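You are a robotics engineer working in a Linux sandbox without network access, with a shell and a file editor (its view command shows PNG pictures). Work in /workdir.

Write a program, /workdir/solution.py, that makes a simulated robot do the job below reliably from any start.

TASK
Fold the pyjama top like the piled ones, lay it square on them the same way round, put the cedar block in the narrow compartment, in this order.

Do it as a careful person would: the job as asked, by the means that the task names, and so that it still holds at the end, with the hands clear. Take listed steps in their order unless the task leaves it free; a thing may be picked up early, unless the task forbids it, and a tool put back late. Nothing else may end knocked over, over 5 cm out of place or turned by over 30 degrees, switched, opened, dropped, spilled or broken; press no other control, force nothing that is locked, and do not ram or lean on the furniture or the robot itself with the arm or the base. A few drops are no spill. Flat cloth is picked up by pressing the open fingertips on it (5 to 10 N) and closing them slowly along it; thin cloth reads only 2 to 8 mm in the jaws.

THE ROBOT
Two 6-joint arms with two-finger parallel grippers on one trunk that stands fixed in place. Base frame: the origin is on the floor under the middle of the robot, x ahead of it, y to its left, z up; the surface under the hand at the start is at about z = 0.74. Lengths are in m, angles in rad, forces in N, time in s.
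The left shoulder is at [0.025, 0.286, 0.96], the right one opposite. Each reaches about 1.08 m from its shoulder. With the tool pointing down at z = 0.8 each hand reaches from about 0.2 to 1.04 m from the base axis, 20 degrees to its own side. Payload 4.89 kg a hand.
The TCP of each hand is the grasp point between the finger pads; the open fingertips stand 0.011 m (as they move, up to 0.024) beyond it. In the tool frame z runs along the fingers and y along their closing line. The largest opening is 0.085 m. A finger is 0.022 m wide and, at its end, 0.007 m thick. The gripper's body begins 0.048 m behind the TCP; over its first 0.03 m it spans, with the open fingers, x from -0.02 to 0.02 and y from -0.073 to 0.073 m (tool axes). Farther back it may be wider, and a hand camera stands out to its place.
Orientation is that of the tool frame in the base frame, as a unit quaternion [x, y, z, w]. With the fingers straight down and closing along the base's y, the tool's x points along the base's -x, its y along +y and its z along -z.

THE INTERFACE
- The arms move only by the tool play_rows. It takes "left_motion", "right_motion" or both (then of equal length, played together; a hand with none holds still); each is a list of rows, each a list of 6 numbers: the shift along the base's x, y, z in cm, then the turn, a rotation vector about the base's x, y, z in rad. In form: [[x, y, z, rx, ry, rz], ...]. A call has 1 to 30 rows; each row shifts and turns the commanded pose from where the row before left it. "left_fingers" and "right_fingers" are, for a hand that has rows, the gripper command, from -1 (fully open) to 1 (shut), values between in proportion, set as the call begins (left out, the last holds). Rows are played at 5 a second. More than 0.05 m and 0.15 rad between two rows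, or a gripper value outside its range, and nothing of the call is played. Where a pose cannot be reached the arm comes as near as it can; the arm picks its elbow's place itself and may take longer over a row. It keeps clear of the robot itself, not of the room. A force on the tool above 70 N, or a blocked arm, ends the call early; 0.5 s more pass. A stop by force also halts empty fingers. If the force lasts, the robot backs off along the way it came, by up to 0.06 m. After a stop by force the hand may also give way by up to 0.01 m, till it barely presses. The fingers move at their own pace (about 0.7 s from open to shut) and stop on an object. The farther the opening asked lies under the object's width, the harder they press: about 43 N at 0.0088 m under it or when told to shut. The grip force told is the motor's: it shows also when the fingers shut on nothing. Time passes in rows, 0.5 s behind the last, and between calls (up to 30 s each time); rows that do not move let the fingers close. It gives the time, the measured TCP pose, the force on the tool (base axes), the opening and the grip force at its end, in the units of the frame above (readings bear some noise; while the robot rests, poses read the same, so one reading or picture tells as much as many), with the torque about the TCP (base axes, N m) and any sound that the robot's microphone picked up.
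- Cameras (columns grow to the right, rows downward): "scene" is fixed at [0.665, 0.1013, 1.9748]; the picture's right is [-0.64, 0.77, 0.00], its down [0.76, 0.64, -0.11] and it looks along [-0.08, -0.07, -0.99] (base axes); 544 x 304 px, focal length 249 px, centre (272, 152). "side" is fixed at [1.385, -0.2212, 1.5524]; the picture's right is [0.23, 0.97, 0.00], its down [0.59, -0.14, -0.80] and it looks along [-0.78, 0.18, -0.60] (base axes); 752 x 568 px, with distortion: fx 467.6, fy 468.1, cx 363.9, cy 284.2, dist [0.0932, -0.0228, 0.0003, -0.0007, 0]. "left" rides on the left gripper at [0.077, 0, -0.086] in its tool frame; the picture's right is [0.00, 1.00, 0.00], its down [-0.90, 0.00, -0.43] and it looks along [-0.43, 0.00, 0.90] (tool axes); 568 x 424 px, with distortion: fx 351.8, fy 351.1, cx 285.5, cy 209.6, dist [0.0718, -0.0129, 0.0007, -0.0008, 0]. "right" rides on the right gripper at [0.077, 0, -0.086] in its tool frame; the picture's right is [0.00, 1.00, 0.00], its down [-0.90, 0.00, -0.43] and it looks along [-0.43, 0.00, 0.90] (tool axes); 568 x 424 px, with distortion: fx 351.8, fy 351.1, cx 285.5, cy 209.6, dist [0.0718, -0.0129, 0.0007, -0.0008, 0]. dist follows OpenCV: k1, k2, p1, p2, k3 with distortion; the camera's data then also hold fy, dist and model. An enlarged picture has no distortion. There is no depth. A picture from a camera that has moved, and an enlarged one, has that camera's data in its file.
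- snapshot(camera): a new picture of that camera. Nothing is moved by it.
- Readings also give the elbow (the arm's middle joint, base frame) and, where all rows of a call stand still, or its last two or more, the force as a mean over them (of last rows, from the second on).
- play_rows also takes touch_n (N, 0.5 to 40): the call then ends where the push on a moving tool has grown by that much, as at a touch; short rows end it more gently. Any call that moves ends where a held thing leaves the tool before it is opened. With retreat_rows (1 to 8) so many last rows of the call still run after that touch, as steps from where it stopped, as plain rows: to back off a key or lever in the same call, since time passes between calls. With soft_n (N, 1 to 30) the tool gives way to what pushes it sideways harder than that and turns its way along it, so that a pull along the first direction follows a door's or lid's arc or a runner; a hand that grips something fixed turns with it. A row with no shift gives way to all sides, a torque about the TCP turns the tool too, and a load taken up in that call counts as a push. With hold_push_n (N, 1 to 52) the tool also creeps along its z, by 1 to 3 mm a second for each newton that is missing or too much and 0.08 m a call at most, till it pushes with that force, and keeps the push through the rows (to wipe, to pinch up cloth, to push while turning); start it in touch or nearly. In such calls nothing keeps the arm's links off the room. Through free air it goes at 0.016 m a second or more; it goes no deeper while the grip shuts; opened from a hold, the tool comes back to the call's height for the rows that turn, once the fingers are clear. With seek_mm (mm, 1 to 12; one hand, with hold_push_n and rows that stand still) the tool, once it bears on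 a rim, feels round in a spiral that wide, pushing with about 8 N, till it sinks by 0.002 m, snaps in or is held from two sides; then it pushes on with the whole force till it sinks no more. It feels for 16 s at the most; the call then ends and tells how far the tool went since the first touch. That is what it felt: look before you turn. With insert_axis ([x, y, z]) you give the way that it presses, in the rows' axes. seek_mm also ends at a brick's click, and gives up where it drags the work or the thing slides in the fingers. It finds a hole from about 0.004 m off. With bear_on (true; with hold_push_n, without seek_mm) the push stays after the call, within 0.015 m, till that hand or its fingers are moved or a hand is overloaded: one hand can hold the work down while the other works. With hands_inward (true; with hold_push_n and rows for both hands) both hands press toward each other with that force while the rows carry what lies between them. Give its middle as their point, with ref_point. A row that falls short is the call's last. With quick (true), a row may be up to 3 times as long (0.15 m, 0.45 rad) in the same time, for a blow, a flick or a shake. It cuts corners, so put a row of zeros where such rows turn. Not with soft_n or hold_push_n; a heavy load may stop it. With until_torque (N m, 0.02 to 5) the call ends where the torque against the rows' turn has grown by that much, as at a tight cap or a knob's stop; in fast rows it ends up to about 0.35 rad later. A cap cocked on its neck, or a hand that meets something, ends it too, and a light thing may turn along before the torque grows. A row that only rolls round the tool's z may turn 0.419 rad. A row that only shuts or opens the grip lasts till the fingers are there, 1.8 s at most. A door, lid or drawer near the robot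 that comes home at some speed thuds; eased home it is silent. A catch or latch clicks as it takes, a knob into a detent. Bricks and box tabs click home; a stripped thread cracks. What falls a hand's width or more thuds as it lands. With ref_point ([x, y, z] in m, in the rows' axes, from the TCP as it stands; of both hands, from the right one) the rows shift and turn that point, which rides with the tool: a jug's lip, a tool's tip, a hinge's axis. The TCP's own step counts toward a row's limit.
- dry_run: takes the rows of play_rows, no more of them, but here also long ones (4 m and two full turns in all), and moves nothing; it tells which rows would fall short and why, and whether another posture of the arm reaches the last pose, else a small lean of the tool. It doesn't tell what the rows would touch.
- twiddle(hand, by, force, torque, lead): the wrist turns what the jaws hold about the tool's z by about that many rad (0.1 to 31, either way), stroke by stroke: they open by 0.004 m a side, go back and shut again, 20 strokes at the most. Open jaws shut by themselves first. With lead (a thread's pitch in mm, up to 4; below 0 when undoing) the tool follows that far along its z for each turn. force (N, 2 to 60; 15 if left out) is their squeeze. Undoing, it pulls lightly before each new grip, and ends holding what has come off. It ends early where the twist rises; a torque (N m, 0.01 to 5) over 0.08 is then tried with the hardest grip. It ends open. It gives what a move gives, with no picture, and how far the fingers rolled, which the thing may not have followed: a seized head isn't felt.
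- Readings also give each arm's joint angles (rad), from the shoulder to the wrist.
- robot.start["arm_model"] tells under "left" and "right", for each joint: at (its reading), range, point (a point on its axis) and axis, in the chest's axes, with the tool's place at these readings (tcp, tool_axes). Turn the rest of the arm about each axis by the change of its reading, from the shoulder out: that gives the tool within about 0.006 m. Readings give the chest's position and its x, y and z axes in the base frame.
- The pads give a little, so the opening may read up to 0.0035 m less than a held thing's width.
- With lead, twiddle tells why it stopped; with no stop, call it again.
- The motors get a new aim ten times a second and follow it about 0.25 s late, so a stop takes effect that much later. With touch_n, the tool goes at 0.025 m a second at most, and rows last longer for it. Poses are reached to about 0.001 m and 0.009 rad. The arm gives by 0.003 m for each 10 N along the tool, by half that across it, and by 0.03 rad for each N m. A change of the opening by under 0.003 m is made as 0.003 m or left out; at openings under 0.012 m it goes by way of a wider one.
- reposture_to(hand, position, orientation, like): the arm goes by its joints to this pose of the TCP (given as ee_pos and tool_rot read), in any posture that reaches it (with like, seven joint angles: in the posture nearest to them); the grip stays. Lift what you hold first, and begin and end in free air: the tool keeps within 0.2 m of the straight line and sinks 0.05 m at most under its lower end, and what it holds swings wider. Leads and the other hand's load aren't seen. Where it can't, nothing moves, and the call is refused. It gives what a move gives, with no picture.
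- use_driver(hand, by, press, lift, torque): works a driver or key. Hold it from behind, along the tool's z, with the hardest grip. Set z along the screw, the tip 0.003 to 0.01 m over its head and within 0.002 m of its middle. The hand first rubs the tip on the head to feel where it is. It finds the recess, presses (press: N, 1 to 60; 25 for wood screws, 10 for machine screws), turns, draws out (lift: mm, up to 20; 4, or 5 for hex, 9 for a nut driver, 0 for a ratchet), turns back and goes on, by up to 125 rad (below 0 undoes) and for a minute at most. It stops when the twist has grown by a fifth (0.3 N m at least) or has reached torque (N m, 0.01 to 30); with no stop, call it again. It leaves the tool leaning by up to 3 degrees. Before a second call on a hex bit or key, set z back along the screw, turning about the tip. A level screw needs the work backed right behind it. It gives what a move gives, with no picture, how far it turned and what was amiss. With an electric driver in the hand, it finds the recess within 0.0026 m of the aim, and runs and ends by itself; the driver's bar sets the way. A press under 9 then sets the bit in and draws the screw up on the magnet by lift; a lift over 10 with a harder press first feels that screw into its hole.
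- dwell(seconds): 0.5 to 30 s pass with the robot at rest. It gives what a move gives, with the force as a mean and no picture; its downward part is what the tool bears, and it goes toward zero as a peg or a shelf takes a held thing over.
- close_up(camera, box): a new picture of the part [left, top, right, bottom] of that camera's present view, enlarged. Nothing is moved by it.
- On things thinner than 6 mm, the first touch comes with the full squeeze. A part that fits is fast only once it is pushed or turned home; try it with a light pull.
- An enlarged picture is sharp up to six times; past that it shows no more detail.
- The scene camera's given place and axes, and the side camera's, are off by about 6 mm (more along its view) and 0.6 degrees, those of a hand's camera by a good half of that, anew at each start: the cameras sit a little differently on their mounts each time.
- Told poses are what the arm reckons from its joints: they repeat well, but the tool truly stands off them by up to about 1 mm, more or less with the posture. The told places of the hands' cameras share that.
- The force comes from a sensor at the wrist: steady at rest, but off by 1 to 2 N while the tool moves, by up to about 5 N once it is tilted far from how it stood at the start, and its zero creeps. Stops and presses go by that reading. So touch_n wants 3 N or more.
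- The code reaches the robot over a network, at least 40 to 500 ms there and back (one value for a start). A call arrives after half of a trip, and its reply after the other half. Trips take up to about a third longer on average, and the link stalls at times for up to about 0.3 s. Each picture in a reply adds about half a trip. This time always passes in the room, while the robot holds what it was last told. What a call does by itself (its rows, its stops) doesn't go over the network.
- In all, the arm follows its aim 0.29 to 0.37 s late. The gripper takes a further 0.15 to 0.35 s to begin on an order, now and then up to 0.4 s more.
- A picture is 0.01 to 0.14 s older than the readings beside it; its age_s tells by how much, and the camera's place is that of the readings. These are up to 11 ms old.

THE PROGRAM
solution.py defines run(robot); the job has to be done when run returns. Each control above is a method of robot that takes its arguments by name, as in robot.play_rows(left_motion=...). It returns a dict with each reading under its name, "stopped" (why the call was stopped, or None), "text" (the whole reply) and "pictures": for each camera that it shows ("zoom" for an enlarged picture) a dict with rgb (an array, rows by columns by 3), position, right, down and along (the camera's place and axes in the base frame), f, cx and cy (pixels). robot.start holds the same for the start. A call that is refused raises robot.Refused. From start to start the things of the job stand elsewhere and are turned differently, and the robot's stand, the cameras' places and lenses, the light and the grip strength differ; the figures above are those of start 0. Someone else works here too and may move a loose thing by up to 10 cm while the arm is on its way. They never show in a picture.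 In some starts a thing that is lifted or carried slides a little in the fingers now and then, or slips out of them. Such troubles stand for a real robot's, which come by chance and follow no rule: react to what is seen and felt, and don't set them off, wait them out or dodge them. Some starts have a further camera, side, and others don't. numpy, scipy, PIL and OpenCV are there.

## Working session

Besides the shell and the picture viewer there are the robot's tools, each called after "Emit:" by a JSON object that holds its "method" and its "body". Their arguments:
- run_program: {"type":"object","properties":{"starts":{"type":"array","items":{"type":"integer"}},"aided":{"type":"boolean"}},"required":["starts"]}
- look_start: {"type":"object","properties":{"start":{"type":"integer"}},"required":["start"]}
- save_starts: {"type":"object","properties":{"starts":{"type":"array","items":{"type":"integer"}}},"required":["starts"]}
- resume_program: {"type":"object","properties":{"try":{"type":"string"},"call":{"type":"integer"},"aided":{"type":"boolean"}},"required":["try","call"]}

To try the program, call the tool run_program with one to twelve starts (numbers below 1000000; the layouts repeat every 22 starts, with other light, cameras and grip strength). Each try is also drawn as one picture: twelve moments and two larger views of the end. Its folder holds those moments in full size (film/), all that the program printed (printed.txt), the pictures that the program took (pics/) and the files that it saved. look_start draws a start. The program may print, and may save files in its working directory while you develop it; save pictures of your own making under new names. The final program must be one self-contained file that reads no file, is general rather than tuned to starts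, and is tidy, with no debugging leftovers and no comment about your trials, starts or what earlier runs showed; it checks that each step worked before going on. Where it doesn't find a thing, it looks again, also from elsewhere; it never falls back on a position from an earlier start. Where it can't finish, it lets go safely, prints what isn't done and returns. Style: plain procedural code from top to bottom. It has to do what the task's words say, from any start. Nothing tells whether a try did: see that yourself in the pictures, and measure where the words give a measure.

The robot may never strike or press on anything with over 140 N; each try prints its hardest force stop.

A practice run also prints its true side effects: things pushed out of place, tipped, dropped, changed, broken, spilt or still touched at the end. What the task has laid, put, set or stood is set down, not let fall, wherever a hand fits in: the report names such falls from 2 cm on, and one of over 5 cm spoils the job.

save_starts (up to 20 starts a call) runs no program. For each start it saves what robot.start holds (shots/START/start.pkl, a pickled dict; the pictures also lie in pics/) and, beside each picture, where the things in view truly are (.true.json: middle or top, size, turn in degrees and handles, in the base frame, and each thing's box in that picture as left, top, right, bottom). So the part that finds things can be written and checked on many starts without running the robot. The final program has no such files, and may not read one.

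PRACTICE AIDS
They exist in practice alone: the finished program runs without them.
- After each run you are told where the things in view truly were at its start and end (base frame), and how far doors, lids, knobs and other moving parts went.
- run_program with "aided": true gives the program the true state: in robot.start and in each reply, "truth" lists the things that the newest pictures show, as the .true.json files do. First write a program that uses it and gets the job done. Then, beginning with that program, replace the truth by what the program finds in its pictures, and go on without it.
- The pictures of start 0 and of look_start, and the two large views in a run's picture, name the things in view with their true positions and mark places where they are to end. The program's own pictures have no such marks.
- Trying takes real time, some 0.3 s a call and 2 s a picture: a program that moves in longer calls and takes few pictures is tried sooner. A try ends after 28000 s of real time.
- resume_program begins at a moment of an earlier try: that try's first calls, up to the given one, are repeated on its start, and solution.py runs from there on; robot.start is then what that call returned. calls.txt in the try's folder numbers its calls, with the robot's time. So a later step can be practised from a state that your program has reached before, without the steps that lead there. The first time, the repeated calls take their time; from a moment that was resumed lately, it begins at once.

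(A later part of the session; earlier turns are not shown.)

```bash
cd /workdir; ls src dev; wc -l src/*; cat src/0*.py src/1*.py
```

```text
dev:
__pycache__
build.py
e_fold.py
e_pinch.py
e_tr.py
e_tr2.py
e_tray.py
layouts.py
lib.py
mock.py
mont.py
old_spread.txt
plans.sh
rv.sh
sol.py
states.py
t_crease.py
t_pile.py
t_plans.py
v_after.py
v_stack.py
variants.py

src:
10_head.py
20_arm.py
30_cam.py
40_find.py
50_shape.py
55_hold.py
60_spread.py
70_fold.py
75_stack.py
80_block.py
90_run.py
95_dbg.py
   84 src/10_head.py
  225 src/20_arm.py
  184 src/30_cam.py
  173 src/40_find.py
  120 src/50_shape.py
  167 src/55_hold.py
  221 src/60_spread.py
   91 src/70_fold.py
  264 src/75_stack.py
  118 src/80_block.py
   36 src/90_run.py
   78 src/95_dbg.py
 1761 total
"""Fold the pyjama top, lay it on the pile and put the cedar block in the narrow compartment.

A hand's pose is the array [x, y, z, yaw, tilt_x, tilt_y]: the place of its fingertips, its turn
about the vertical, and its lean as a level rotation vector. A frame on the table is [x, y, angle].
"""
import itertools

import cv2
import numpy as np
from scipy import ndimage
from scipy.optimize import least_squares
from scipy.spatial.transform import Rotation

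HANDS = ("left", "right")
SIDE = {"left": 1.0, "right": -1.0}
OTHER = {"left": "right", "right": "left"}
TABLE_Z = 0.74
TIP = 0.026             # the shut fingertips stand this far beyond the TCP
OPEN = 0.085
RAISED = np.array([0, 0, 0.11, 0, 0, 0])
DOWN = Rotation.from_quat([0, 1, 0, 0])

state = {}              # the robot, its last reading and what has been found out so far


class Failed(Exception):
    """A step did not work."""


def say(text):
    print(f"{state['reading']['time']:6.1f} s  {text}")


# ---------------------------------------------------------------- plane geometry

def unit(v):
    v = np.asarray(v, float)
    return v / np.maximum(np.linalg.norm(v, axis=-1, keepdims=True), 1e-9)


def heading(v):
    return np.arctan2(v[1], v[0])


def direction(angle):
    return np.stack([np.cos(angle), np.sin(angle)], -1)


def wrap(angle, period=2 * np.pi):
    return (angle + period / 2) % period - period / 2


def to_table(frame, points):
    """Points given in a frame, as table coordinates."""
    c, s = np.cos(frame[2]), np.sin(frame[2])
    return np.asarray(points, float) @ np.array([[c, s], [-s, c]]) + frame[:2]


def to_frame(frame, points):
    c, s = np.cos(frame[2]), np.sin(frame[2])
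    return (np.asarray(points, float) - frame[:2]) @ np.array([[c, -s], [s, c]])


def frames_agree(first, second, distance, angle):
    return np.linalg.norm(first[:2] - second[:2]) < distance and abs(wrap(first[2] - second[2])) < angle


def at_height(points, z):
    points = np.asarray(points, float)
    return np.concatenate([points, np.full(points.shape[:-1] + (1,), z)], -1)


def rectangle(x0, x1, y0, y1):
    return np.array([[x0, y0], [x1, y0], [x1, y1], [x0, y1]], float)


def along_line(corners, spacing, closed=False):
    """Evenly spaced points on a polyline."""
    corners = np.vstack([corners, corners[:1]]) if closed else np.asarray(corners, float)
    run = np.r_[0, np.cumsum(np.linalg.norm(np.diff(corners, axis=0), axis=1))]
    at = np.linspace(0, run[-1], max(2, int(round(run[-1] / spacing)) + 1))
    points = np.stack([np.interp(at, run, c) for c in corners.T], -1)
    return points[:-1] if closed else points
cat: 'src/0*.py': No such file or directory
```

```bash
cd /workdir; cat src/20_arm.py src/30_cam.py
```

```text
# ---------------------------------------------------------------- the arms' geometry

UPPER_ARM, FOREARM, WRIST_SIDE, WRIST_LINK, TOOL_LENGTH = 0.425, 0.392, 0.127, 0.1, 0.242
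FULL_STRETCH, WRIST_TURN = 0.795, 2.92


def shoulder(hand):
    return np.array([0.06, 0.42 * SIDE[hand], 0.96])


def nearer_hand(point):
    return min(HANDS, key=lambda h: np.linalg.norm(point[:2] - shoulder(h)[:2]))


def pose(xy, height, yaw=0.0, tilt=(0.0, 0.0)):
    """The pose with the fingertips that high over a point of the table."""
    return np.array([xy[0], xy[1], TABLE_Z + height, yaw, tilt[0], tilt[1]], float)


def pointing(way, angle):
    """The tilt that swings the fingers by an angle from straight down toward a level direction."""
    return angle * np.array([way[1], -way[0]])


def orientation(poses):
    poses = np.asarray(poses, float)
    turn = Rotation.from_rotvec(poses[..., 3:4] * [0, 0, 1.0])
    return Rotation.from_rotvec(at_height(poses[..., 4:], 0.0)) * turn * DOWN


def measured_pose(hand):
    rotation = Rotation.from_quat(state["reading"][hand + "_tool_rot"])
    axis = rotation.apply([0, 0, 1.0])
    tilt = pointing(unit(axis[:2]), np.arccos(np.clip(-axis[2], -1, 1)))
    turn = Rotation.from_rotvec([*tilt, 0]).inv() * rotation * DOWN.inv()
    tip = np.asarray(state["reading"][hand + "_ee_pos"]) + TIP * axis
    found = np.r_[tip, turn.as_rotvec()[2], tilt]
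    bearing = wrist_points(hand, found[None])[3][0]
    found[3] = bearing + wrap(found[3] - bearing)
    return found


def wrist_points(hand, poses):
    """The wrist's three joints, from the tool inward, and the bearing of the arm's plane."""
    axis = orientation(poses).apply([0, 0, 1.0])
    outer = poses[:, :3] - (TIP + TOOL_LENGTH) * axis
    offset = outer - shoulder(hand)
    radius = np.maximum(np.hypot(offset[:, 0], offset[:, 1]), WRIST_SIDE)
    bearing = np.arctan2(offset[:, 1], offset[:, 0]) + SIDE[hand] * np.arcsin(WRIST_SIDE / radius)
    normal = at_height(direction(bearing + np.pi / 2), 0.0)
    middle = outer - WRIST_LINK * unit(np.cross(axis, normal))
    return outer, middle, middle + SIDE[hand] * WRIST_SIDE * normal, bearing


def stretch(hand, poses):
    return np.linalg.norm(wrist_points(hand, poses)[2] - shoulder(hand), axis=1)


def strain(hand, poses):
    """For each pose: 1 if the arm would have to stretch too far, -1 if to fold too tightly, else 0."""
    _, _, inner, bearing = wrist_points(hand, poses)
    span = inner - shoulder(hand)
    inward, low = np.maximum(-SIDE[hand] * bearing, 0), np.clip(2 - span[:, 2] / 0.1, 0, 1)
    cramped = (span[:, :2] * direction(bearing)).sum(1) < 0.1 + low * (0.075 + 0.07 * inward)
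    return 1.0 * (np.linalg.norm(span, axis=1) > FULL_STRETCH) - cramped


def lean_to_reach(hand, poses):
    """The poses, each leaning outward or inward no more than it must to be reached."""
    poses = np.array(poses, float)
    outward = unit(poses[:, :2] - shoulder(hand)[:2])
    for _ in range(110):
        sense = strain(hand, poses)
        if not sense.any():
            break
        poses[:, 4:] += 0.01 * sense[:, None] * outward[:, ::-1] * [1, -1]
    return poses


def spare_reach(hand, xy, height, lean):
    """How much farther the arm could stretch when it puts its fingertips there at that lean."""
    radius = np.linalg.norm(np.asarray(xy) - shoulder(hand)[:2], axis=-1)
    length = TIP + TOOL_LENGTH
    out = np.sqrt(np.maximum(radius ** 2 - WRIST_SIDE ** 2, 0))
    out = out - length * np.sin(lean) - WRIST_LINK * np.cos(lean)
    up = TABLE_Z + height + length * np.cos(lean) - WRIST_LINK * np.sin(lean) - shoulder(hand)[2]
    return np.minimum(FULL_STRETCH - np.hypot(out, up), radius - 0.27)


def arm_spheres(hand, poses):
    """Spheres that cover the arm in each pose: centres (pose, sphere, 3) and radii."""
    outer, middle, inner, _ = wrist_points(hand, poses)
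    span = inner - shoulder(hand)
    length = np.clip(np.linalg.norm(span, axis=1, keepdims=True), 0.1, UPPER_ARM + FOREARM - 1e-4)
    foot = (UPPER_ARM ** 2 - FOREARM ** 2 + length ** 2) / (2 * length)
    up = unit([0, 0, 1.0] - unit(span) * unit(span)[:, 2:])
    elbow = shoulder(hand) + foot * unit(span) + np.sqrt(UPPER_ARM ** 2 - foot ** 2) * up
    beside = unit(middle - inner) * 0.135
    tool = np.array([[0, 0, 0.01, 0.025], [0, 0.03, -0.02, 0.022], [0, -0.03, -0.02, 0.022],
                     [0, 0.045, -0.06, 0.028], [0, -0.045, -0.06, 0.028], [0.08, 0, -0.09, 0.035]]
                    + [[0, 0, -z, 0.047] for z in np.arange(0.09, 0.30, 0.04)])
    axes = orientation(poses).as_matrix()
    tcp = poses[:, :3] - TIP * axes[:, :, 2]
    centres, radii = [tcp[:, None] + np.einsum("pij,sj->psi", axes, tool[:, :3])], list(tool[:, 3])
    for a, b, last, count, radius in ((outer, middle, 1.4, 4, 0.047), (middle, inner, 1.2, 4, 0.05),
                                      (inner, elbow, 1.0, 9, 0.055), (elbow, elbow + beside, 1.0, 3, 0.07)):
        centres.append(a[:, None] + np.linspace(0, last, count)[:, None] * (b - a)[:, None])
        radii += [radius] * count
    return np.concatenate(centres, 1), np.array(radii)


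def arm_gap(paths):
    """The least distance between the two arms along their paths; a hand with none stands still."""
    (a, ra), (b, rb) = (arm_spheres(h, paths[h] if h in paths else measured_pose(h)[None]) for h in HANDS)
    return (np.linalg.norm(a[:, :, None] - b[:, None], axis=-1) - ra[:, None] - rb).min()


def sample_paths(waypoints, step=0.045, turn=0.13):
    """Poses one row apart along each hand's waypoints, the first and the last included."""
    paths = {h: [lean_to_reach(h, w[:1])] for h, w in waypoints.items()}
    for k in range(1, len(next(iter(waypoints.values())))):
        share = np.linspace(0, 1, 41)[:, None]
        fine = {h: lean_to_reach(h, w[k - 1] + share * (w[k] - w[k - 1])) for h, w in waypoints.items()}
        steps = np.array([np.diff(f, axis=0) for f in fine.values()])
        angle = np.linalg.norm(steps[..., 3:], axis=-1)
        cost = np.maximum((np.linalg.norm(steps[..., :3], axis=-1) + TIP * angle) / step, angle / turn)
        run = np.r_[0, np.cumsum(cost.max(0) + 1e-6)]
        at = np.linspace(0, run[-1], int(np.ceil(run[-1])) + 1)[1:]
        for h, f in fine.items():
            paths[h].append(np.stack([np.interp(at, run, c) for c in f.T], -1))
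    return {h: np.vstack(p) for h, p in paths.items()}


def ease(waypoints):
    """The smallest margin, in metres, that the waypoints leave in reach, wrist turn and clearance."""
    paths = sample_paths(waypoints, step=0.06, turn=0.3)
    margins = [arm_gap(paths)] if len(paths) == 2 else []
    for hand, path in paths.items():
        twist = np.abs(path[:, 3] - wrist_points(hand, path)[3]).max()
        margins += [0.2 * (WRIST_TURN - twist), 10 * (FULL_STRETCH + 0.01 - stretch(hand, path).max())]
    return min(margins)


# ---------------------------------------------------------------- moving

def opening(hand):
    return state["reading"][hand + "_grip_width"]


def holds_cloth(hand):
    return state["shut"][hand] and opening(hand) > 0.0007


def play(rows, fingers=None, **options):
    for hand in rows:
        options[hand + "_motion"] = np.asarray(rows[hand], float).tolist()
        if fingers and hand in fingers:
            options[hand + "_fingers"] = float(np.clip(1 - 2 * fingers[hand] / OPEN, -1, 1))
            state["shut"][hand] = fingers[hand] == 0
    try:
        state["reading"] = state["robot"].play_rows(**options)
    except state["robot"].Refused as refusal:
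        raise Failed(f"a move was refused: {refusal}")
    return state["reading"]["stopped"]


def hold_still(hands, rows=1, fingers=None, **options):
    return play({h: np.zeros((rows, 6)) for h in hands}, fingers, **options)


def move(goals, step=0.045, turn=0.13, fingers=None, **options):
    """Take each hand through its list of poses. Only a touch that was asked for may stop it."""
    waypoints = {h: np.vstack([measured_pose(h), g]) for h, g in goals.items()}
    paths = sample_paths(waypoints, step, turn)
    if arm_gap({h: p[1:] for h, p in paths.items()}) < min(-0.012, arm_gap({}) - 0.002):
        raise Failed("the arms would meet")
    rows = {}
    for hand, path in paths.items():
        path[0] = waypoints[hand][0]
        rotations = orientation(path)
        tcp = path[:, :3] - TIP * rotations.apply([0, 0, 1.0])
        rows[hand] = np.hstack([100 * np.diff(tcp, axis=0), (rotations[1:] * rotations[:-1].inv()).as_rotvec()])
    for first in range(0, len(rows[hand]), 30):
        stopped = play({h: r[first:first + 30] for h, r in rows.items()}, fingers, **options)
        if stopped and "touch_n" in options and "as was asked" in stopped:
            return True
        if stopped:
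            raise Failed(stopped)
    if max(np.linalg.norm(measured_pose(h)[:3] - p[-1, :3]) for h, p in paths.items()) > 0.02:
        raise Failed("a hand fell short of its goal")
    return False


def shifted(hand, x=0.0, y=0.0, z=0.0):
    return measured_pose(hand) + [x, y, z, 0, 0, 0]


def rest_pose(hand):
    return pose((0.38, 0.5 * SIDE[hand]), 0.4)


def travel(goals, fingers=None):
    """Bring empty hands to poses in free air, in an order in which the arms keep apart."""
    now = {h: measured_pose(h) for h in HANDS}
    rest = {h: rest_pose(h) for h in HANDS}
    final = {h: goals.get(h, now[h]) for h in HANDS}
    idle = {h: goals.get(h, rest[h]) for h in HANDS}
    routes = [[final], [idle]]
    for hand in HANDS:
        other = OTHER[hand]
        routes += [[{hand: idle[hand], other: now[other]}, idle],
                   [{hand: now[hand], other: rest[other]}, {hand: idle[hand], other: rest[other]}, idle]]
    routes.append([rest, idle])
    best, best_gap = None, -1.0
    for route in routes:
        paths = sample_paths({h: np.array([now[h]] + [leg[h] for leg in route]) for h in HANDS}, 0.06, 0.3)
        gap = arm_gap(paths)
        if gap > best_gap + 0.005:
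            best, best_gap = route, gap
        if gap > 0.03:
            break
    moving = [h for h in HANDS if h in goals or any(leg[h] is not now[h] for leg in best)]
    move({h: [leg[h] for leg in best] for h in moving}, fingers=fingers)


# ---------------------------------------------------------------- cameras

MAP_CELL = 0.002
MAP_ORIGIN = np.array([0.05, -0.95])
MAP_SHAPE = (660, 950)
# What one open finger hides from its hand's camera, in that camera's normalised coordinates.
FINGER_SHADE = np.array([[0.31, 0.13], [0.47, 0.13], [0.56, 0.18], [0.68, 0.33], [0.9, 0.46],
                         [0.9, 0.7], [0.44, 0.7], [0.29, 0.29]])


def mounted(picture, correction):
    """A hand camera's place and axes (columns: right, down, along) after a correction of its mount."""
    axes = np.stack([picture["right"], picture["down"], picture["along"]], 1)
    return picture["position"] + axes @ correction[:3], axes @ Rotation.from_rotvec(correction[3:]).as_matrix()


def camera_of(picture):
    return mounted(picture, state["mounts"].get(picture["camera"], np.zeros(6)))


def lens_of(picture):
    matrix = np.array([[picture["f"], 0, picture["cx"] - 0.5],
                       [0, picture.get("fy", picture["f"]), picture["cy"] - 0.5], [0, 0, 1.0]])
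    return matrix, np.asarray(picture.get("dist", np.zeros(5)), float)


def project(picture, points):
    """Pixel coordinates of points in the base frame."""
    place, axes = camera_of(picture)
    local = (np.asarray(points, np.float32) - place.astype(np.float32)) @ axes.astype(np.float32)
    depth = np.maximum(local[..., 2], 1e-3)
    x, y = local[..., 0] / depth, local[..., 1] / depth
    matrix, (k1, k2, p1, p2, k3) = lens_of(picture)
    r2 = np.minimum(x * x + y * y, 2.0)
    gain = 1 + r2 * (k1 + r2 * (k2 + r2 * k3))
    x, y = x * gain + 2 * p1 * x * y + p2 * (r2 + 2 * x * x), y * gain + 2 * p2 * x * y + p1 * (r2 + 2 * y * y)
    return np.stack([matrix[0, 0] * x + matrix[0, 2], matrix[1, 1] * y + matrix[1, 2]], -1).astype(np.float32)


def sight_lines(picture, pixels):
    """Unit directions, in the camera's own axes, of the rays through pixels."""
    flat = cv2.undistortPoints(np.asarray(pixels, np.float64).reshape(-1, 1, 2), *lens_of(picture))
    return unit(at_height(flat[:, 0], 1.0))


def tagged(picture, camera):
    """The picture with its camera's name and a mask of the pixels that the robot does not hide."""
    picture = dict(picture, camera=camera)
    height, width = picture["rgb"].shape[:2]
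    place, axes = camera_of(picture)
    pixels = np.stack(np.meshgrid(np.arange(1.5, width, 4), np.arange(1.5, height, 4)), -1)
    rays = sight_lines(picture, pixels) @ axes.T
    hidden = np.zeros(len(rays), bool)
    for hand in set(HANDS) - {camera}:
        centres, radii = arm_spheres(hand, measured_pose(hand)[None])
        offsets = centres[0] - place
        tangent = np.sqrt(np.maximum((offsets ** 2).sum(1) - (radii + 0.012) ** 2, 1e-6))
        hidden |= (rays @ offsets.T > tangent).any(1)
    clear = cv2.resize((~hidden).reshape(pixels.shape[:2]).astype(np.uint8), (width, height))
    for mirror in (1, -1) if camera in HANDS else ():
        shade = FINGER_SHADE * [mirror, 1] * picture["f"] + [picture["cx"], picture["cy"]]
        cv2.fillPoly(clear, [shade.astype(np.int32)], 0)
    picture["clear"] = clear
    return picture


def snapshot(camera):
    return tagged(state["robot"].snapshot(camera=camera)["pictures"][camera], camera)


def view_pose(hand, target, distance, turn=0.0, slant=0.1):
    """The pose from which a hand's camera has a point in the middle of its unhidden view.

    The line of sight is turned from the arm's bearing and slants from the vertical, more so if it must."""
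    yaw = heading(target[:2] - shoulder(hand)[:2]) + turn
    ahead = direction(yaw)
    for slant in np.arange(slant, 0.9, 0.03):
        view = np.r_[0, 0, 0, yaw, pointing(ahead, slant - 0.235)]
        camera = np.asarray(target) - distance * np.r_[np.sin(slant) * ahead, -np.cos(slant)]
        view[:3] = camera + orientation(view).apply([-0.077, 0, 0.086 + TIP])
        if stretch(hand, view[None])[0] < FULL_STRETCH or abs(turn) > 0.8:
            break
    return view


def look_at(target, distance, turn=0.0):
    """A picture of a point from above, by the nearer hand."""
    hand = nearer_hand(target)
    travel({hand: view_pose(hand, target, distance, turn)}, {hand: OPEN})
    return snapshot(hand)


def map_points():
    return MAP_ORIGIN + MAP_CELL * np.stack(np.indices(MAP_SHAPE), -1)


def map_cells(points):
    return (np.asarray(points) - MAP_ORIGIN) / MAP_CELL


def map_values(image, points):
    cells = np.moveaxis(map_cells(points), -1, 0)
    return ndimage.map_coordinates(image, cells, order=1, mode="nearest", output=float)


def map_polygon(corners):
    mask = np.zeros(MAP_SHAPE, np.uint8)
    cv2.fillPoly(mask, [np.round(16 * map_cells(corners)[:, ::-1]).astype(np.int32)], 1, shift=4)
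    return mask > 0


def signed_distance(mask):
    """Distance to the mask's outline in metres: positive inside, negative outside."""
    inside, outside = (cv2.distanceTransform(m.astype(np.uint8), cv2.DIST_L2, cv2.DIST_MASK_PRECISE)
                       for m in (mask, ~mask))
    return MAP_CELL * (inside - outside + np.where(mask, -0.5, 0.5))


def rectified(picture, points):
    """The picture's colours at a grid of points in the base frame, and where it shows them."""
    pixels = project(picture, points)
    colours = cv2.remap(picture["rgb"], pixels, None, cv2.INTER_LINEAR, borderMode=cv2.BORDER_REPLICATE)
    return colours.astype(np.float32), cv2.remap(picture["clear"], pixels, None, cv2.INTER_NEAREST) > 0


def tints(colours, camera):
    """Redness and yellowness, as log ratios of channels, over those of the table in that camera."""
    logs = np.log(colours + 4.0)
    ratios = np.stack([logs[..., 0] - logs[..., 1], logs[..., 1] - logs[..., 2]], -1)
    return ratios - state["table_tint"].get(camera, 0.0)


def top_view(pictures, z=TABLE_Z + 0.002):
    """The pictures blended into maps of the level z: redness, yellowness, brightness and coverage."""
    points = at_height(map_points(), z).astype(np.float32)
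    total, weights = np.zeros(MAP_SHAPE + (3,), np.float32), np.zeros(MAP_SHAPE, np.float32)
    for picture in pictures:
        colours, shown = rectified(picture, points)
        offset = points - camera_of(picture)[0].astype(np.float32)
        steep = offset[..., 2] ** 2 / (offset ** 2).sum(-1)
        inset = cv2.distanceTransform(shown.astype(np.uint8), cv2.DIST_L2, 3)
        weight = np.minimum(inset / 10, 1) * steep ** 8
        green = colours[..., 1] / np.median(picture["rgb"][::4, ::4, 1][picture["clear"][::4, ::4] > 0])
        total += weight[..., None] * np.dstack([tints(colours, picture["camera"]), green])
        weights += weight
    red, yellow, bright = np.moveaxis(total / np.maximum(weights, 1e-12)[..., None], -1, 0)
    return {"red": red, "yellow": yellow, "bright": bright, "seen": weights > 1e-9}


def calibrate(hand, pictures):
    """Correct the hand camera's mount so that the rays to points seen in several pictures meet."""
    sift = cv2.SIFT_create(nfeatures=900, contrastThreshold=0.012)
    features = []
    for picture in pictures:
        clear = cv2.erode(picture["clear"], np.ones((15, 15), np.uint8))
        keys, descriptors = sift.detectAndCompute(cv2.cvtColor(picture["rgb"], cv2.COLOR_RGB2GRAY), clear)
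        if len(keys) > 10:
            features.append((picture, sight_lines(picture, [k.pt for k in keys]), descriptors))
    pairs = []
    for (first, rays_a, a), (second, rays_b, b) in itertools.combinations(features, 2):
        matches = [m for m, n in cv2.BFMatcher().knnMatch(a, b, k=2) if m.distance < 0.8 * n.distance]
        if matches:
            pairs.append((first, second, rays_a[[m.queryIdx for m in matches]], rays_b[[m.trainIdx for m in matches]]))
    if not pairs:
        return

    def misses(correction):
        gaps = []
        for first, second, rays_a, rays_b in pairs:
            (place_a, axes_a), (place_b, axes_b) = mounted(first, correction), mounted(second, correction)
            gaps.append(unit(np.cross(rays_a @ axes_a.T, rays_b @ axes_b.T)) @ (place_b - place_a))
        return np.concatenate(gaps)

    correction, spread = np.zeros(6), np.repeat([0.003, 0.005], 3)
    for scale in (0.006, 0.003, 0.0015, 0.001, 0.001):
        weight = np.exp(-0.5 * (misses(correction) / (1.5 * scale)) ** 2) / (2 * scale)
        correction = least_squares(lambda c: np.r_[weight * misses(c), c / spread], correction, x_scale=spread).x
    agreeing = int((np.abs(misses(correction)) < 0.0012).sum())
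    if agreeing >= 30:
        state["mounts"][hand] = correction
    say(f"{hand} camera: {agreeing} points agree on its mount")
    dbg('mount', hand, correction * 1000, len(misses(correction)), (np.abs(misses(0*correction)) < 0.0012).sum()) #DBG
```

```bash
cd /workdir; cat src/40_find.py src/50_shape.py src/55_hold.py
```

```text
# ---------------------------------------------------------------- finding the things

def regions(mask, least_area):
    """The mask's connected regions of at least that area, the largest first."""
    count, labels, stats, _ = cv2.connectedComponentsWithStats(mask.astype(np.uint8), connectivity=4)
    order = 1 + np.argsort(-stats[1:, cv2.CC_STAT_AREA])
    return [labels == k for k in order if stats[k, cv2.CC_STAT_AREA] * MAP_CELL ** 2 >= least_area]


def opened(mask, size):
    kernel = cv2.getStructuringElement(cv2.MORPH_ELLIPSE, (size, size))
    return cv2.morphologyEx(mask.astype(np.uint8), cv2.MORPH_OPEN, kernel) > 0


def mask_points(mask):
    return MAP_ORIGIN + MAP_CELL * np.argwhere(mask)


def bounding_box(points):
    """The smallest rectangle round the points: its frame, x along the long side, and its size."""
    centre, size, degrees = cv2.minAreaRect(np.asarray(points, np.float32))
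    angle = np.radians(degrees) + (np.pi / 2 if size[1] > size[0] else 0)
    return np.r_[centre, wrap(angle, np.pi)], np.array(sorted(size, reverse=True))


def box_corners(frame, size, margin=0.0):
    x, y = np.asarray(size) / 2 + margin
    return to_table(frame, rectangle(-x, x, -y, y))


def learn_table_tint(picture):
    """Take the commonest tint in front of the robot as that of the table."""
    grid = np.stack(np.meshgrid(np.arange(0.5, 0.9, 0.004), np.arange(-0.4, 0.4, 0.004)), -1)
    colours, shown = rectified(picture, at_height(grid, TABLE_Z))
    state["table_tint"].pop(picture["camera"], None)
    values = tints(colours, picture["camera"])[shown]
    plain = values[values[:, 1] < np.percentile(values[:, 1], 30) + 0.12]
    state["table_tint"][picture["camera"]] = np.median(plain, axis=0).astype(np.float32)


def find_things(view):
    """The table and the rough places of the tray, the block and the loose top in a view from above."""
    red, yellow = (cv2.GaussianBlur(view[k], (0, 0), 1.0) for k in ("red", "yellow"))
    bare = opened(view["seen"] & (red < 0.11) & (np.abs(yellow) < 0.25) & (view["bright"] > 0.3), 7)
    tables = regions(bare, 0.2)
    if not tables:
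        return {}
    found = {"table": bounding_box(mask_points(tables[0]))}
    on_table = map_polygon(box_corners(*found["table"], -0.006))
    for blob in regions(opened(on_table & view["seen"] & (red + yellow > 0.3), 5), 0.0012):
        area = blob.sum() * MAP_CELL ** 2
        cloth = (yellow[blob] > 0.5).mean()
        wood = (opened(blob & (yellow < 0.45), 9)).sum() * MAP_CELL ** 2
        if area < 0.008 and np.median(red[blob]) > 0.42 and cloth < 0.5:
            found.setdefault("block", bounding_box(mask_points(blob)))
        elif area > 0.04 and wood > 0.008 and cloth > 0.2:
            frame, size = bounding_box(mask_points(blob))
            frame[2] += np.pi * (to_frame(frame, mask_points(blob & (yellow > 0.5)).mean(0))[0] < 0)
            found.setdefault("tray", (frame, size))
        elif area > 0.012 and cloth > 0.6:
            found.setdefault("top", bounding_box(mask_points(blob)))
    return found


def look_round(wanted=("table", "tray", "block", "top")):
    """Look over the whole table, from more places while a wanted thing is missing."""
    pictures = []
    for x, y, yaw in ((0.3, 0.3, 0.0), (0.58, 0.33, 0.0), (0.55, 0.2, 0.9), (0.6, 0.5, -0.9), (0.35, 0.55, 0.3)):
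        travel({h: pose((x, y * SIDE[h]), 0.46, yaw * SIDE[h]) for h in HANDS}, {h: OPEN for h in HANDS})
        pictures += [snapshot(h) for h in HANDS]
        if len(pictures) < 4:
            continue
        for picture in pictures[2:4]:
            learn_table_tint(picture)
        view = top_view(pictures, TABLE_Z + 0.01)
        found = find_things(view)
        dump('round', pictures); dbg(found); show('round', view, [box_corners(*b) for b in found.values()]) #DBG
        if all(name in found for name in wanted):
            state.update({name: found[name] for name in wanted})
            return
    raise Failed("could not find the " + ", ".join(name for name in wanted if name not in found))


def calibrate_cameras():
    """Each hand looks from several sides at the tray or at the top, whichever is on its side."""
    tray_hand = max(HANDS, key=lambda h: SIDE[h] * (state["tray"][0][1] - state["top"][0][1]))
    targets = {tray_hand: state["tray"][0][:2], OTHER[tray_hand]: state["top"][0][:2]}
    pictures = {h: [] for h in HANDS}
    for turn, distance, slant in ((-1.1, 0.36, 0.3), (-0.4, 0.42, 0.55), (0.2, 0.34, 0.15), (1.1, 0.38, 0.35)):
        travel({h: view_pose(h, at_height(t, TABLE_Z + 0.03), distance, turn, slant) for h, t in targets.items()})
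        for hand in HANDS:
            pictures[hand].append(snapshot(hand))
    dump('calib', pictures) #DBG
    for hand in HANDS:
        calibrate(hand, pictures[hand])


def map_free_space():
    free = map_polygon(box_corners(*state["table"]))
    for name, margin in (("tray", 0.0), ("block", 0.01)):
        free &= ~map_polygon(box_corners(*state[name], margin))
    state["room"] = signed_distance(free)


def without_tray(picture):
    """The picture with the tray and its pile marked as hidden."""
    corners = box_corners(*state["tray"], 0.004)
    outline = project(picture, np.vstack([at_height(corners, TABLE_Z + z) for z in (0.0, 0.05)]))
    clear = picture["clear"].copy()
    cv2.fillConvexPoly(clear, cv2.convexHull(np.clip(outline, -5000, 5000).astype(np.int32)), 0)
    return dict(picture, clear=clear)


def cloth_in(pictures, z=TABLE_Z + 0.003):
    """The loose top in these pictures: its outline as a map, where its print shows, and if it is all in view."""
    view = top_view([without_tray(p) for p in pictures], z)
    on_table = map_polygon(box_corners(*state["table"], -0.002))
    yellow = view["seen"] & on_table & (view["yellow"] > 0.34) & (view["red"] < view["yellow"])
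    blobs = regions(opened(yellow, 3), 0.008)
    if not blobs:
        return None
    level = np.median(view["bright"][blobs[0]])
    white = view["seen"] & ~yellow & (view["bright"] > max(1.12 * level, 1.22)) & (view["red"] < 0.25)
    white &= signed_distance(blobs[0]) > -0.025
    solid = ndimage.binary_fill_holes(cv2.morphologyEx((blobs[0] | opened(white, 3)).astype(np.uint8),
                                                       cv2.MORPH_CLOSE, np.ones((3, 3), np.uint8)))
    mask = regions(solid, 0.008)[0]
    depth = cv2.GaussianBlur(signed_distance(mask), (0, 0), 0.8)
    rim = (depth < 0) & (depth > -0.006) & (state["room"] > 0.02)
    points = mask_points(mask)
    contour = max(cv2.findContours(mask.astype(np.uint8), cv2.RETR_EXTERNAL, cv2.CHAIN_APPROX_NONE)[0], key=len)
    return {"mask": mask, "depth": depth, "points": points, "centre": points.mean(0), "view": view,
            "outline": MAP_ORIGIN + MAP_CELL * contour[:, 0, ::-1], "area": mask.sum() * MAP_CELL ** 2,
            "print": opened(white & mask, 3), "whole": (rim & ~view["seen"]).sum() < 20, "pictures": pictures}


def find_top():
    """Where the loose top lies. If it is nowhere on the free table, it is fetched from the tray."""
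    try:
        look_round(("top",))
    except Failed:
        lift_off_tray()
        look_round(("top",))
    return state["top"][0][:2]


def look_at_top(near, height=0.003):
    """Look with both hands at the loose top, which should lie near that point."""
    pictures = []
    for attempt in range(4):
        goals = {}
        for hand in HANDS:
            spot = np.array([np.clip(near[0] - 0.11 - 0.06 * (attempt % 2), 0.3, 0.72), near[1] + 0.15 * SIDE[hand]])
            if spare_reach(hand, spot, 0.43, 0.12) > 0:
                goals[hand] = pose(spot, 0.43)
        if len(goals) < 2:
            hand = nearer_hand(near)
            goals = {hand: view_pose(hand, at_height(near, TABLE_Z), 0.56, (0.0, 0.6, -0.6, 0.0)[attempt], 0.2)}
        travel(goals, {h: OPEN for h in goals})
        pictures += [snapshot(h) for h in goals]
        cloth = cloth_in(pictures, TABLE_Z + height)
        if cloth is None:
            near, pictures = find_top(), []
            continue
        dump('top', pictures) #DBG
        if cloth["whole"]:
            break
        near = cloth["centre"]
    if cloth is None:
        raise Failed("the top is not to be seen")
    return cloth


# ---------------------------------------------------------------- the top's shape

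# One half of the top lying flat. x runs from the tips of the collar toward the hem, y sideways.
HALF_OUTLINE = np.array([[0.018, 0.0], [0.0145, 0.028], [0.0, 0.051], [0.012, 0.063], [0.021, 0.08], [0.047, 0.14],
                         [0.112, 0.246], [0.196, 0.194], [0.187, 0.158], [0.42, 0.155], [0.42, 0.0]])
OUTLINE = np.vstack([HALF_OUTLINE[::-1] * [1, -1], HALF_OUTLINE[1:-1]])
COLLAR = along_line(np.vstack([HALF_OUTLINE[4:0:-1] * [1, -1], HALF_OUTLINE[:5]]), 0.003)
COLLAR_TIP, CUFF, HEM_CORNER = HALF_OUTLINE[[2, 6, 9]]
SHOULDER = np.array([0.057, 0.155])
LENGTH = HEM_CORNER[0]
BOTH_SIDES = np.array([[1, 1], [1, -1]])


def fit_line(depth, line, frame, scale=0.002):
    """Shift and turn the frame until the line given in it lies on the outline of a depth map."""
    return least_squares(lambda f: map_values(depth, to_table(f, line)), frame, loss="cauchy",
                         f_scale=scale, x_scale=[0.01, 0.01, 0.1], max_nfev=30).x


def collar_misfit(cloth, frame, line):
    collar, neck, shoulders = (map_values(cloth["depth"], to_table(frame, points))
                               for points in (line, [[0.06, 0]], [0.042, 0.128] * BOTH_SIDES))
    return np.abs(collar).mean() + max(0, 0.02 - neck[0]) + 0.2 * max(0, np.abs(shoulders).max() - 0.018)


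def find_collar(cloth, expected=None):
    """The top's frame, if its collar and both its shoulders show in the outline, near where they are expected."""
    outline = along_line(cloth["outline"], 0.004, closed=True)
    guesses = [np.r_[(a + b) / 2, heading(b - a) + turn] for turn in (np.pi / 2, -np.pi / 2)
               for a, b in zip(np.roll(outline, 14, 0), np.roll(outline, -14, 0))]
    fits = [(1.0, None)]
    guesses = [g for g in guesses if expected is None or frames_agree(g, expected, 0.055, 0.6)]
    for guess in sorted(guesses, key=lambda g: collar_misfit(cloth, g, COLLAR))[:12]:
        for line in (COLLAR * [1, width] for width in (0.93, 1.0, 1.08)):
            frame = fit_line(cloth["depth"], line, guess)
            covered = cloth["mask"][map_polygon(to_table(frame, OUTLINE))]
            stray = max(0, 0.95 - covered.sum() / cloth["mask"].sum())
            if expected is None or frames_agree(frame, expected, 0.055, 0.3):
                fits.append((collar_misfit(cloth, frame, line) + 0.01 * stray - 0.005 * (covered.mean() - 0.45), frame))
    misfit, frame = min(fits, key=lambda fit: fit[0])
    cloth['misfit'] = misfit #DBG
    return frame if misfit < 0.0027 else None


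def shoulder_points(cloth, frame):
    """The outer ends of the shoulders: where the outline has led equally far from the collar's tips."""
    outline = to_frame(frame, cloth["outline"])
    points = []
    for mirror in BOTH_SIDES:
        reach = np.linalg.norm(outline - COLLAR_TIP * mirror, axis=1) - np.linalg.norm(SHOULDER - COLLAR_TIP)
        points.append(outline[np.argmin(5 * np.abs(reach) + np.linalg.norm(outline - SHOULDER * mirror, axis=1))])
    return to_table(frame, points)


def shows_front(cloth, frame):
    """Whether the print or the seam of the front's deep neckline is to be seen."""
    across = np.linspace(-0.036, 0.036, 25)
    neckline = np.stack([0.061 - 14 * across ** 2, across], -1)
    shades = np.array([map_values(cloth["view"]["bright"], to_table(frame, neckline + [shift, 0]))
                       for shift in np.arange(-0.008, 0.017, 0.002)])
    seam = np.median(shades[4:] / shades[:-4], axis=1).max()
    chest = map_polygon(to_table(frame, rectangle(0.08, 0.24, -0.08, 0.08)))
    printed = (cloth["print"] & chest).sum() * MAP_CELL ** 2
    dbg('seam %.3f print %.4f' % (seam, printed)) #DBG
    return printed > 0.0003 or (seam > 1.09 and cloth["area"] < 0.12)


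def outermost(cloth, frame, way, x_range=(-1.0, 1.0)):
    """The point of the outline, in the frame, that lies farthest in a direction."""
    outline = to_frame(frame, cloth["outline"])
    outline = outline[(outline[:, 0] > x_range[0]) & (outline[:, 0] < x_range[1])]
    if not len(outline):
        raise Failed("the top is not where it was")
    extent = outline @ way
    return outline[extent > extent.max() - 0.002].mean(0)


def hem_corners(cloth, frame):
    return np.array([outermost(cloth, frame, way) for way in BOTH_SIDES])


def cuffs(cloth, frame):
    return np.array([outermost(cloth, frame, way, (0.0, 0.22)) for way in BOTH_SIDES * [-0.1, 1]])


def squared(cloth, collar):
    """The frame at the collar whose x runs through the middle of the hem."""
    return collar + [0, 0, heading(hem_corners(cloth, collar).mean(0))]


def flaw_of(cloth, collar, leniency):
    """What keeps the top from counting as spread out on its bed, front down, or None."""
    frame = squared(cloth, collar)
    hem, sleeves = hem_corners(cloth, frame), np.abs(cuffs(cloth, frame)[:, 1])
    body = map_polygon(to_table(frame, rectangle(0.06, LENGTH - 0.025, -0.135, 0.135)))
    gaps = map_values(cloth["depth"], to_table(collar, COLLAR))
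    dbg('body', hem.ravel(), 'cuffs', cuffs(cloth, frame).ravel(), 'skew %.3f' % (frame[2] - collar[2]), 'cover %.3f' % cloth["mask"][body].mean(), 'gaps %.1f %.1f' % (1000 * gaps.min(), 1000 * gaps.max())) #DBG
    checks = {"its front is up": not shows_front(cloth, frame),
              "it is not drawn out": hem[:, 0].mean() > LENGTH - 0.015 and cloth["mask"][body].mean() > 0.98,
              "its collar is curled": np.abs(gaps).max() < 0.006 + 0.001 * leniency,
              "its hem is not spread": hem[0, 1] - hem[1, 1] > 0.275,
              "it lies askew": abs(hem[0, 0] - hem[1, 0]) < 0.036 and abs(frame[2] - collar[2]) < 0.11 + 0.01 * leniency,
              "a sleeve is not spread": sleeves.min() > 0.2 - 0.005 * leniency,
              "it is off its bed": frames_agree(frame, state["bed"], 0.07, 0.25)}
    return next((flaw for flaw, fine in checks.items() if not fine), None)


def farthest_ends(cloth, last_held=()):
    """The two points of the outline that lie farthest apart, by preference others than were held last."""
    hull = cv2.convexHull(cloth["outline"].astype(np.float32))[:, 0].astype(float)
    fresh = np.min([np.linalg.norm(hull - point, axis=1) for point in last_held] + [np.full(len(hull), 0.1)], axis=0)
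    merit = np.linalg.norm(hull[:, None] - hull, axis=-1) + 0.3 * np.maximum(fresh[:, None], fresh)
    return hull[list(np.unravel_index(merit.argmax(), merit.shape))]


def apex(cloth, ends):
    """The point of the outline that lies farthest from the line between two ends."""
    across = to_frame(np.r_[ends[0], heading(ends[1] - ends[0])], cloth["outline"])[:, 1]
    return cloth["outline"][np.abs(across).argmax()]

# ---------------------------------------------------------------- taking hold of cloth

EDGE_PINCH = 0.024      # openings with which the fingertips are set on an edge, on an end and on a fold
END_PINCH = 0.032
FOLD_PINCH = 0.04


def end_spot(cloth, end):
    """The spot nearest to an end at which both fingertips rest on cloth, and their closing direction."""
    pads = np.array([[s * (END_PINCH / 2 + d), w] for s in (-1, 1) for d in (0.0, 0.006) for w in (-0.008, 0, 0.008)])
    places = cloth["points"][np.linalg.norm(cloth["points"] - end, axis=1) < 0.07]
    crowding = np.maximum(0.03 - map_values(state["room"], places), 0)
    options = []
    for closing in np.arange(0, np.pi, np.pi / 12):
        cover = np.clip(map_values(cloth["depth"], places[:, None] + to_table([0, 0, closing], pads)), -0.01, 0.002)
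        cost = np.linalg.norm(places - end, axis=1) - 6 * cover.mean(1) + 2 * crowding
        spot, hand = places[cost.argmin()], nearer_hand(end)
        options.append((cost.min() + 0.3 * lean_cost(grip_pose(hand, spot, 0, closing + np.pi / 2)), spot, closing))
    return min(options, key=lambda option: option[0])[1:]


def edge_spot(cloth, point, outward, inset=0.011):
    """The spot a little inside the cloth's edge on a line through a point."""
    steps = np.arange(-0.05, 0.05, 0.001)
    inside = steps[map_values(cloth["depth"], point + steps[:, None] * outward) > 0]
    if not len(inside):
        raise Failed("no cloth where it was expected")
    return point + (inside.max() - inset) * outward


def yaws_for(closing):
    """The yaws at which the fingers close along that direction."""
    yaw = wrap(closing - np.pi / 2, np.pi)
    return [yaw, yaw - np.copysign(np.pi, yaw)]


def grip_pose(hand, spot, height, yaw):
    """A pose for gripping. Where it must lean to reach, it does so with both fingertips level if it can."""
    way = direction(yaw) * np.copysign(1, direction(yaw) @ (spot - shoulder(hand)[:2]))
    poses = np.array([pose(spot, height + 0.011 * np.sin(lean), yaw, pointing(way, lean))
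                      for lean in np.arange(0, 0.55, 0.02)])
    spans = stretch(hand, poses)
    level = poses[np.argmax(spans < FULL_STRETCH - 0.002)] if spans.min() < FULL_STRETCH - 0.002 else poses[spans.argmin()]
    return lean_to_reach(hand, level[None])[0]


def lean_cost(grip):
    """A cost for a grip's lean, high where it lifts one fingertip above the other."""
    return 0.1 * np.linalg.norm(grip[4:]) + 0.7 * abs(grip[4:] @ direction(grip[3]))


def two_hand_grips(spots, closings, plans, height=0.0):
    """Share two spots between the hands and choose their yaws so that a plan is easiest to carry out.

    plans(grips, order) yields each hand's further poses with a merit; order tells which spot each hand has.
    Returns the best plan's score, its grips and its further poses."""
    options = []
    for order in ({"left": 0, "right": 1}, {"left": 1, "right": 0}):
        if min(spare_reach(h, spots[k], height, 0.5) for h, k in order.items()) < -0.02:
            continue
        for yaws in itertools.product(*(yaws_for(closings[order[h]]) for h in HANDS)):
            grips = {h: grip_pose(h, spots[order[h]], height, yaw) for h, yaw in zip(HANDS, yaws)}
            if ease({h: np.array([g + RAISED, g]) for h, g in grips.items()}) < 0.004:
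                continue
            cost = 0.002 * np.abs(yaws).sum() + sum(map(lean_cost, grips.values()))
            for further, merit in plans(grips, order):
                margin = ease({h: np.vstack([grips[h], further[h], further[h][-1] + RAISED]) for h in HANDS})
                if margin > 0.004:
                    options.append((merit + min(margin, 0.04) - cost, grips, further, margin))
    if not options:
        raise Failed("the two spots cannot be held at once")
    dbg('grips', [round(o[0], 3) for o in options], max(options, key=lambda o: o[0])[3], max(options, key=lambda o: o[0])[1]) #DBG
    return max(options, key=lambda option: option[0])[:3]


def check_hold(hands):
    if not all(holds_cloth(h) for h in hands):
        raise Failed("the fingers hold no cloth")


def close_on_cloth(grips, width):
    """Press the open fingertips on the cloth at these poses, close them and lift them a little."""
    hands = list(grips)
    if any(state["shut"][h] for h in hands):
        hold_still(hands, 1, {h: width for h in hands})
    move({h: [g + [0, 0, 0.004, 0, 0, 0]] for h, g in grips.items()}, step=0.04)
    for _ in range(9):
        before = {h: measured_pose(h)[2] for h in hands}
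        hold_still(hands, 3, hold_push_n=7)
        if all(before[h] - measured_pose(h)[2] < 0.006 or state["reading"][h + "_contact_force"][2] > 3 for h in hands):
            break
    hs('pressed', hands) #DBG
    hold_still(hands, 3, {h: 0.0 for h in hands}, hold_push_n=7)
    hs('pinched', hands) #DBG
    play({h: [[0, 0, 0.75, 0, 0, 0]] * 2 + [[0] * 6] * 2 for h in hands})
    hs('lifted', hands) #DBG


def pinch(grips, width):
    """Take hold of the cloth at these poses. A hand that gets too little tries again, opened wider."""
    travel({h: g + RAISED for h, g in grips.items()}, {h: width for h in grips})
    pending = grips
    for wider in (0.0, 0.006, 0.014):
        close_on_cloth(pending, width + wider)
        pending = {h: g for h, g in grips.items() if opening(h) < 0.0014}
        if not pending:
            break
    check_hold(grips)


def let_go(hands, away=(0.0, 0.0), width=0.022):
    """Open the fingers and leave the cloth, upward and a little to one side."""
    hold_still(hands, 1, {h: width for h in hands})
    away = np.asarray(away, float)
    move({h: [shifted(h, *(0.02 * away), 0.02), shifted(h, *(0.03 * away), 0.11)] for h in hands})


def put_down():
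    """Lower whatever cloth the hands still hold to the free table and let it go."""
    holding = [h for h in HANDS if holds_cloth(h)]
    low = [h for h in HANDS if h not in holding and measured_pose(h)[2] < TABLE_Z + 0.1]
    if low:
        let_go(low, width=max(0.022, *(opening(h) for h in low)))
    if not holding:
        return
    if len(holding) == 1:
        move({OTHER[holding[0]]: [rest_pose(OTHER[holding[0]])]})
    places = {h: measured_pose(h) for h in holding}
    middle = np.mean([p[:2] for p in places.values()], axis=0)
    shift = np.zeros(2)
    if min(map_values(state["room"], [p[:2]])[0] for p in places.values()) < 0.12:
        shift = to_table(state["bed"], (LENGTH / 2, 0)) - middle
        height = max(0.65 - 0.15 * len(holding), *(p[2] - TABLE_Z for p in places.values()))
        move({h: [pose(p[:2], height, p[3]), pose(p[:2] + shift, height, p[3])] for h, p in places.items()})
    move({h: [pose(p[:2] + shift, 0.03, p[3])] for h, p in places.items()})
    let_go(holding)


def pull_taut(most):
    """Draw the hands apart until the cloth between them pulls, by that much at most."""
    apart = unit(measured_pose("left")[:2] - measured_pose("right")[:2])
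    move({h: [shifted(h, *(SIDE[h] * apart * most / 2))] for h in HANDS}, step=0.005, touch_n=3)
    span = np.linalg.norm(measured_pose("left")[:2] - measured_pose("right")[:2])
    dbg('taut', span, [opening(h) for h in HANDS]) #DBG
    check_hold(HANDS)
    return span


def with_span(paths, span):
    """Both hands' poses, moved along the line between them so that they are that far apart."""
    middle = (paths["left"][:, :2] + paths["right"][:, :2]) / 2
    return {h: np.hstack([middle + span / 2 * unit(p[:, :2] - middle), p[:, 2:]]) for h, p in paths.items()}


def line_turn(grips, frame, sides):
    """The turn that brings the line between the hands across a frame, the left hand on that side of it."""
    line = heading(grips["left"][:2] - grips["right"][:2])
    return wrap(frame[2] + (sides - 1) * np.pi / 2) - wrap(line - np.pi / 2)


def halfway(first, second):
    """The hands' poses half way between two pairs of poses, with the line between them kept at its length."""
    middle = {h: (first[h] + second[h]) / 2 for h in HANDS}
    line = middle["left"][:2] - middle["right"][:2]
    span = np.mean([np.linalg.norm(pair["left"][:2] - pair["right"][:2]) for pair in (first, second)])
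    return {h: middle[h] + np.r_[SIDE[h] * (span * unit(line) - line) / 2, 0, 0, 0, 0] for h in HANDS}
```

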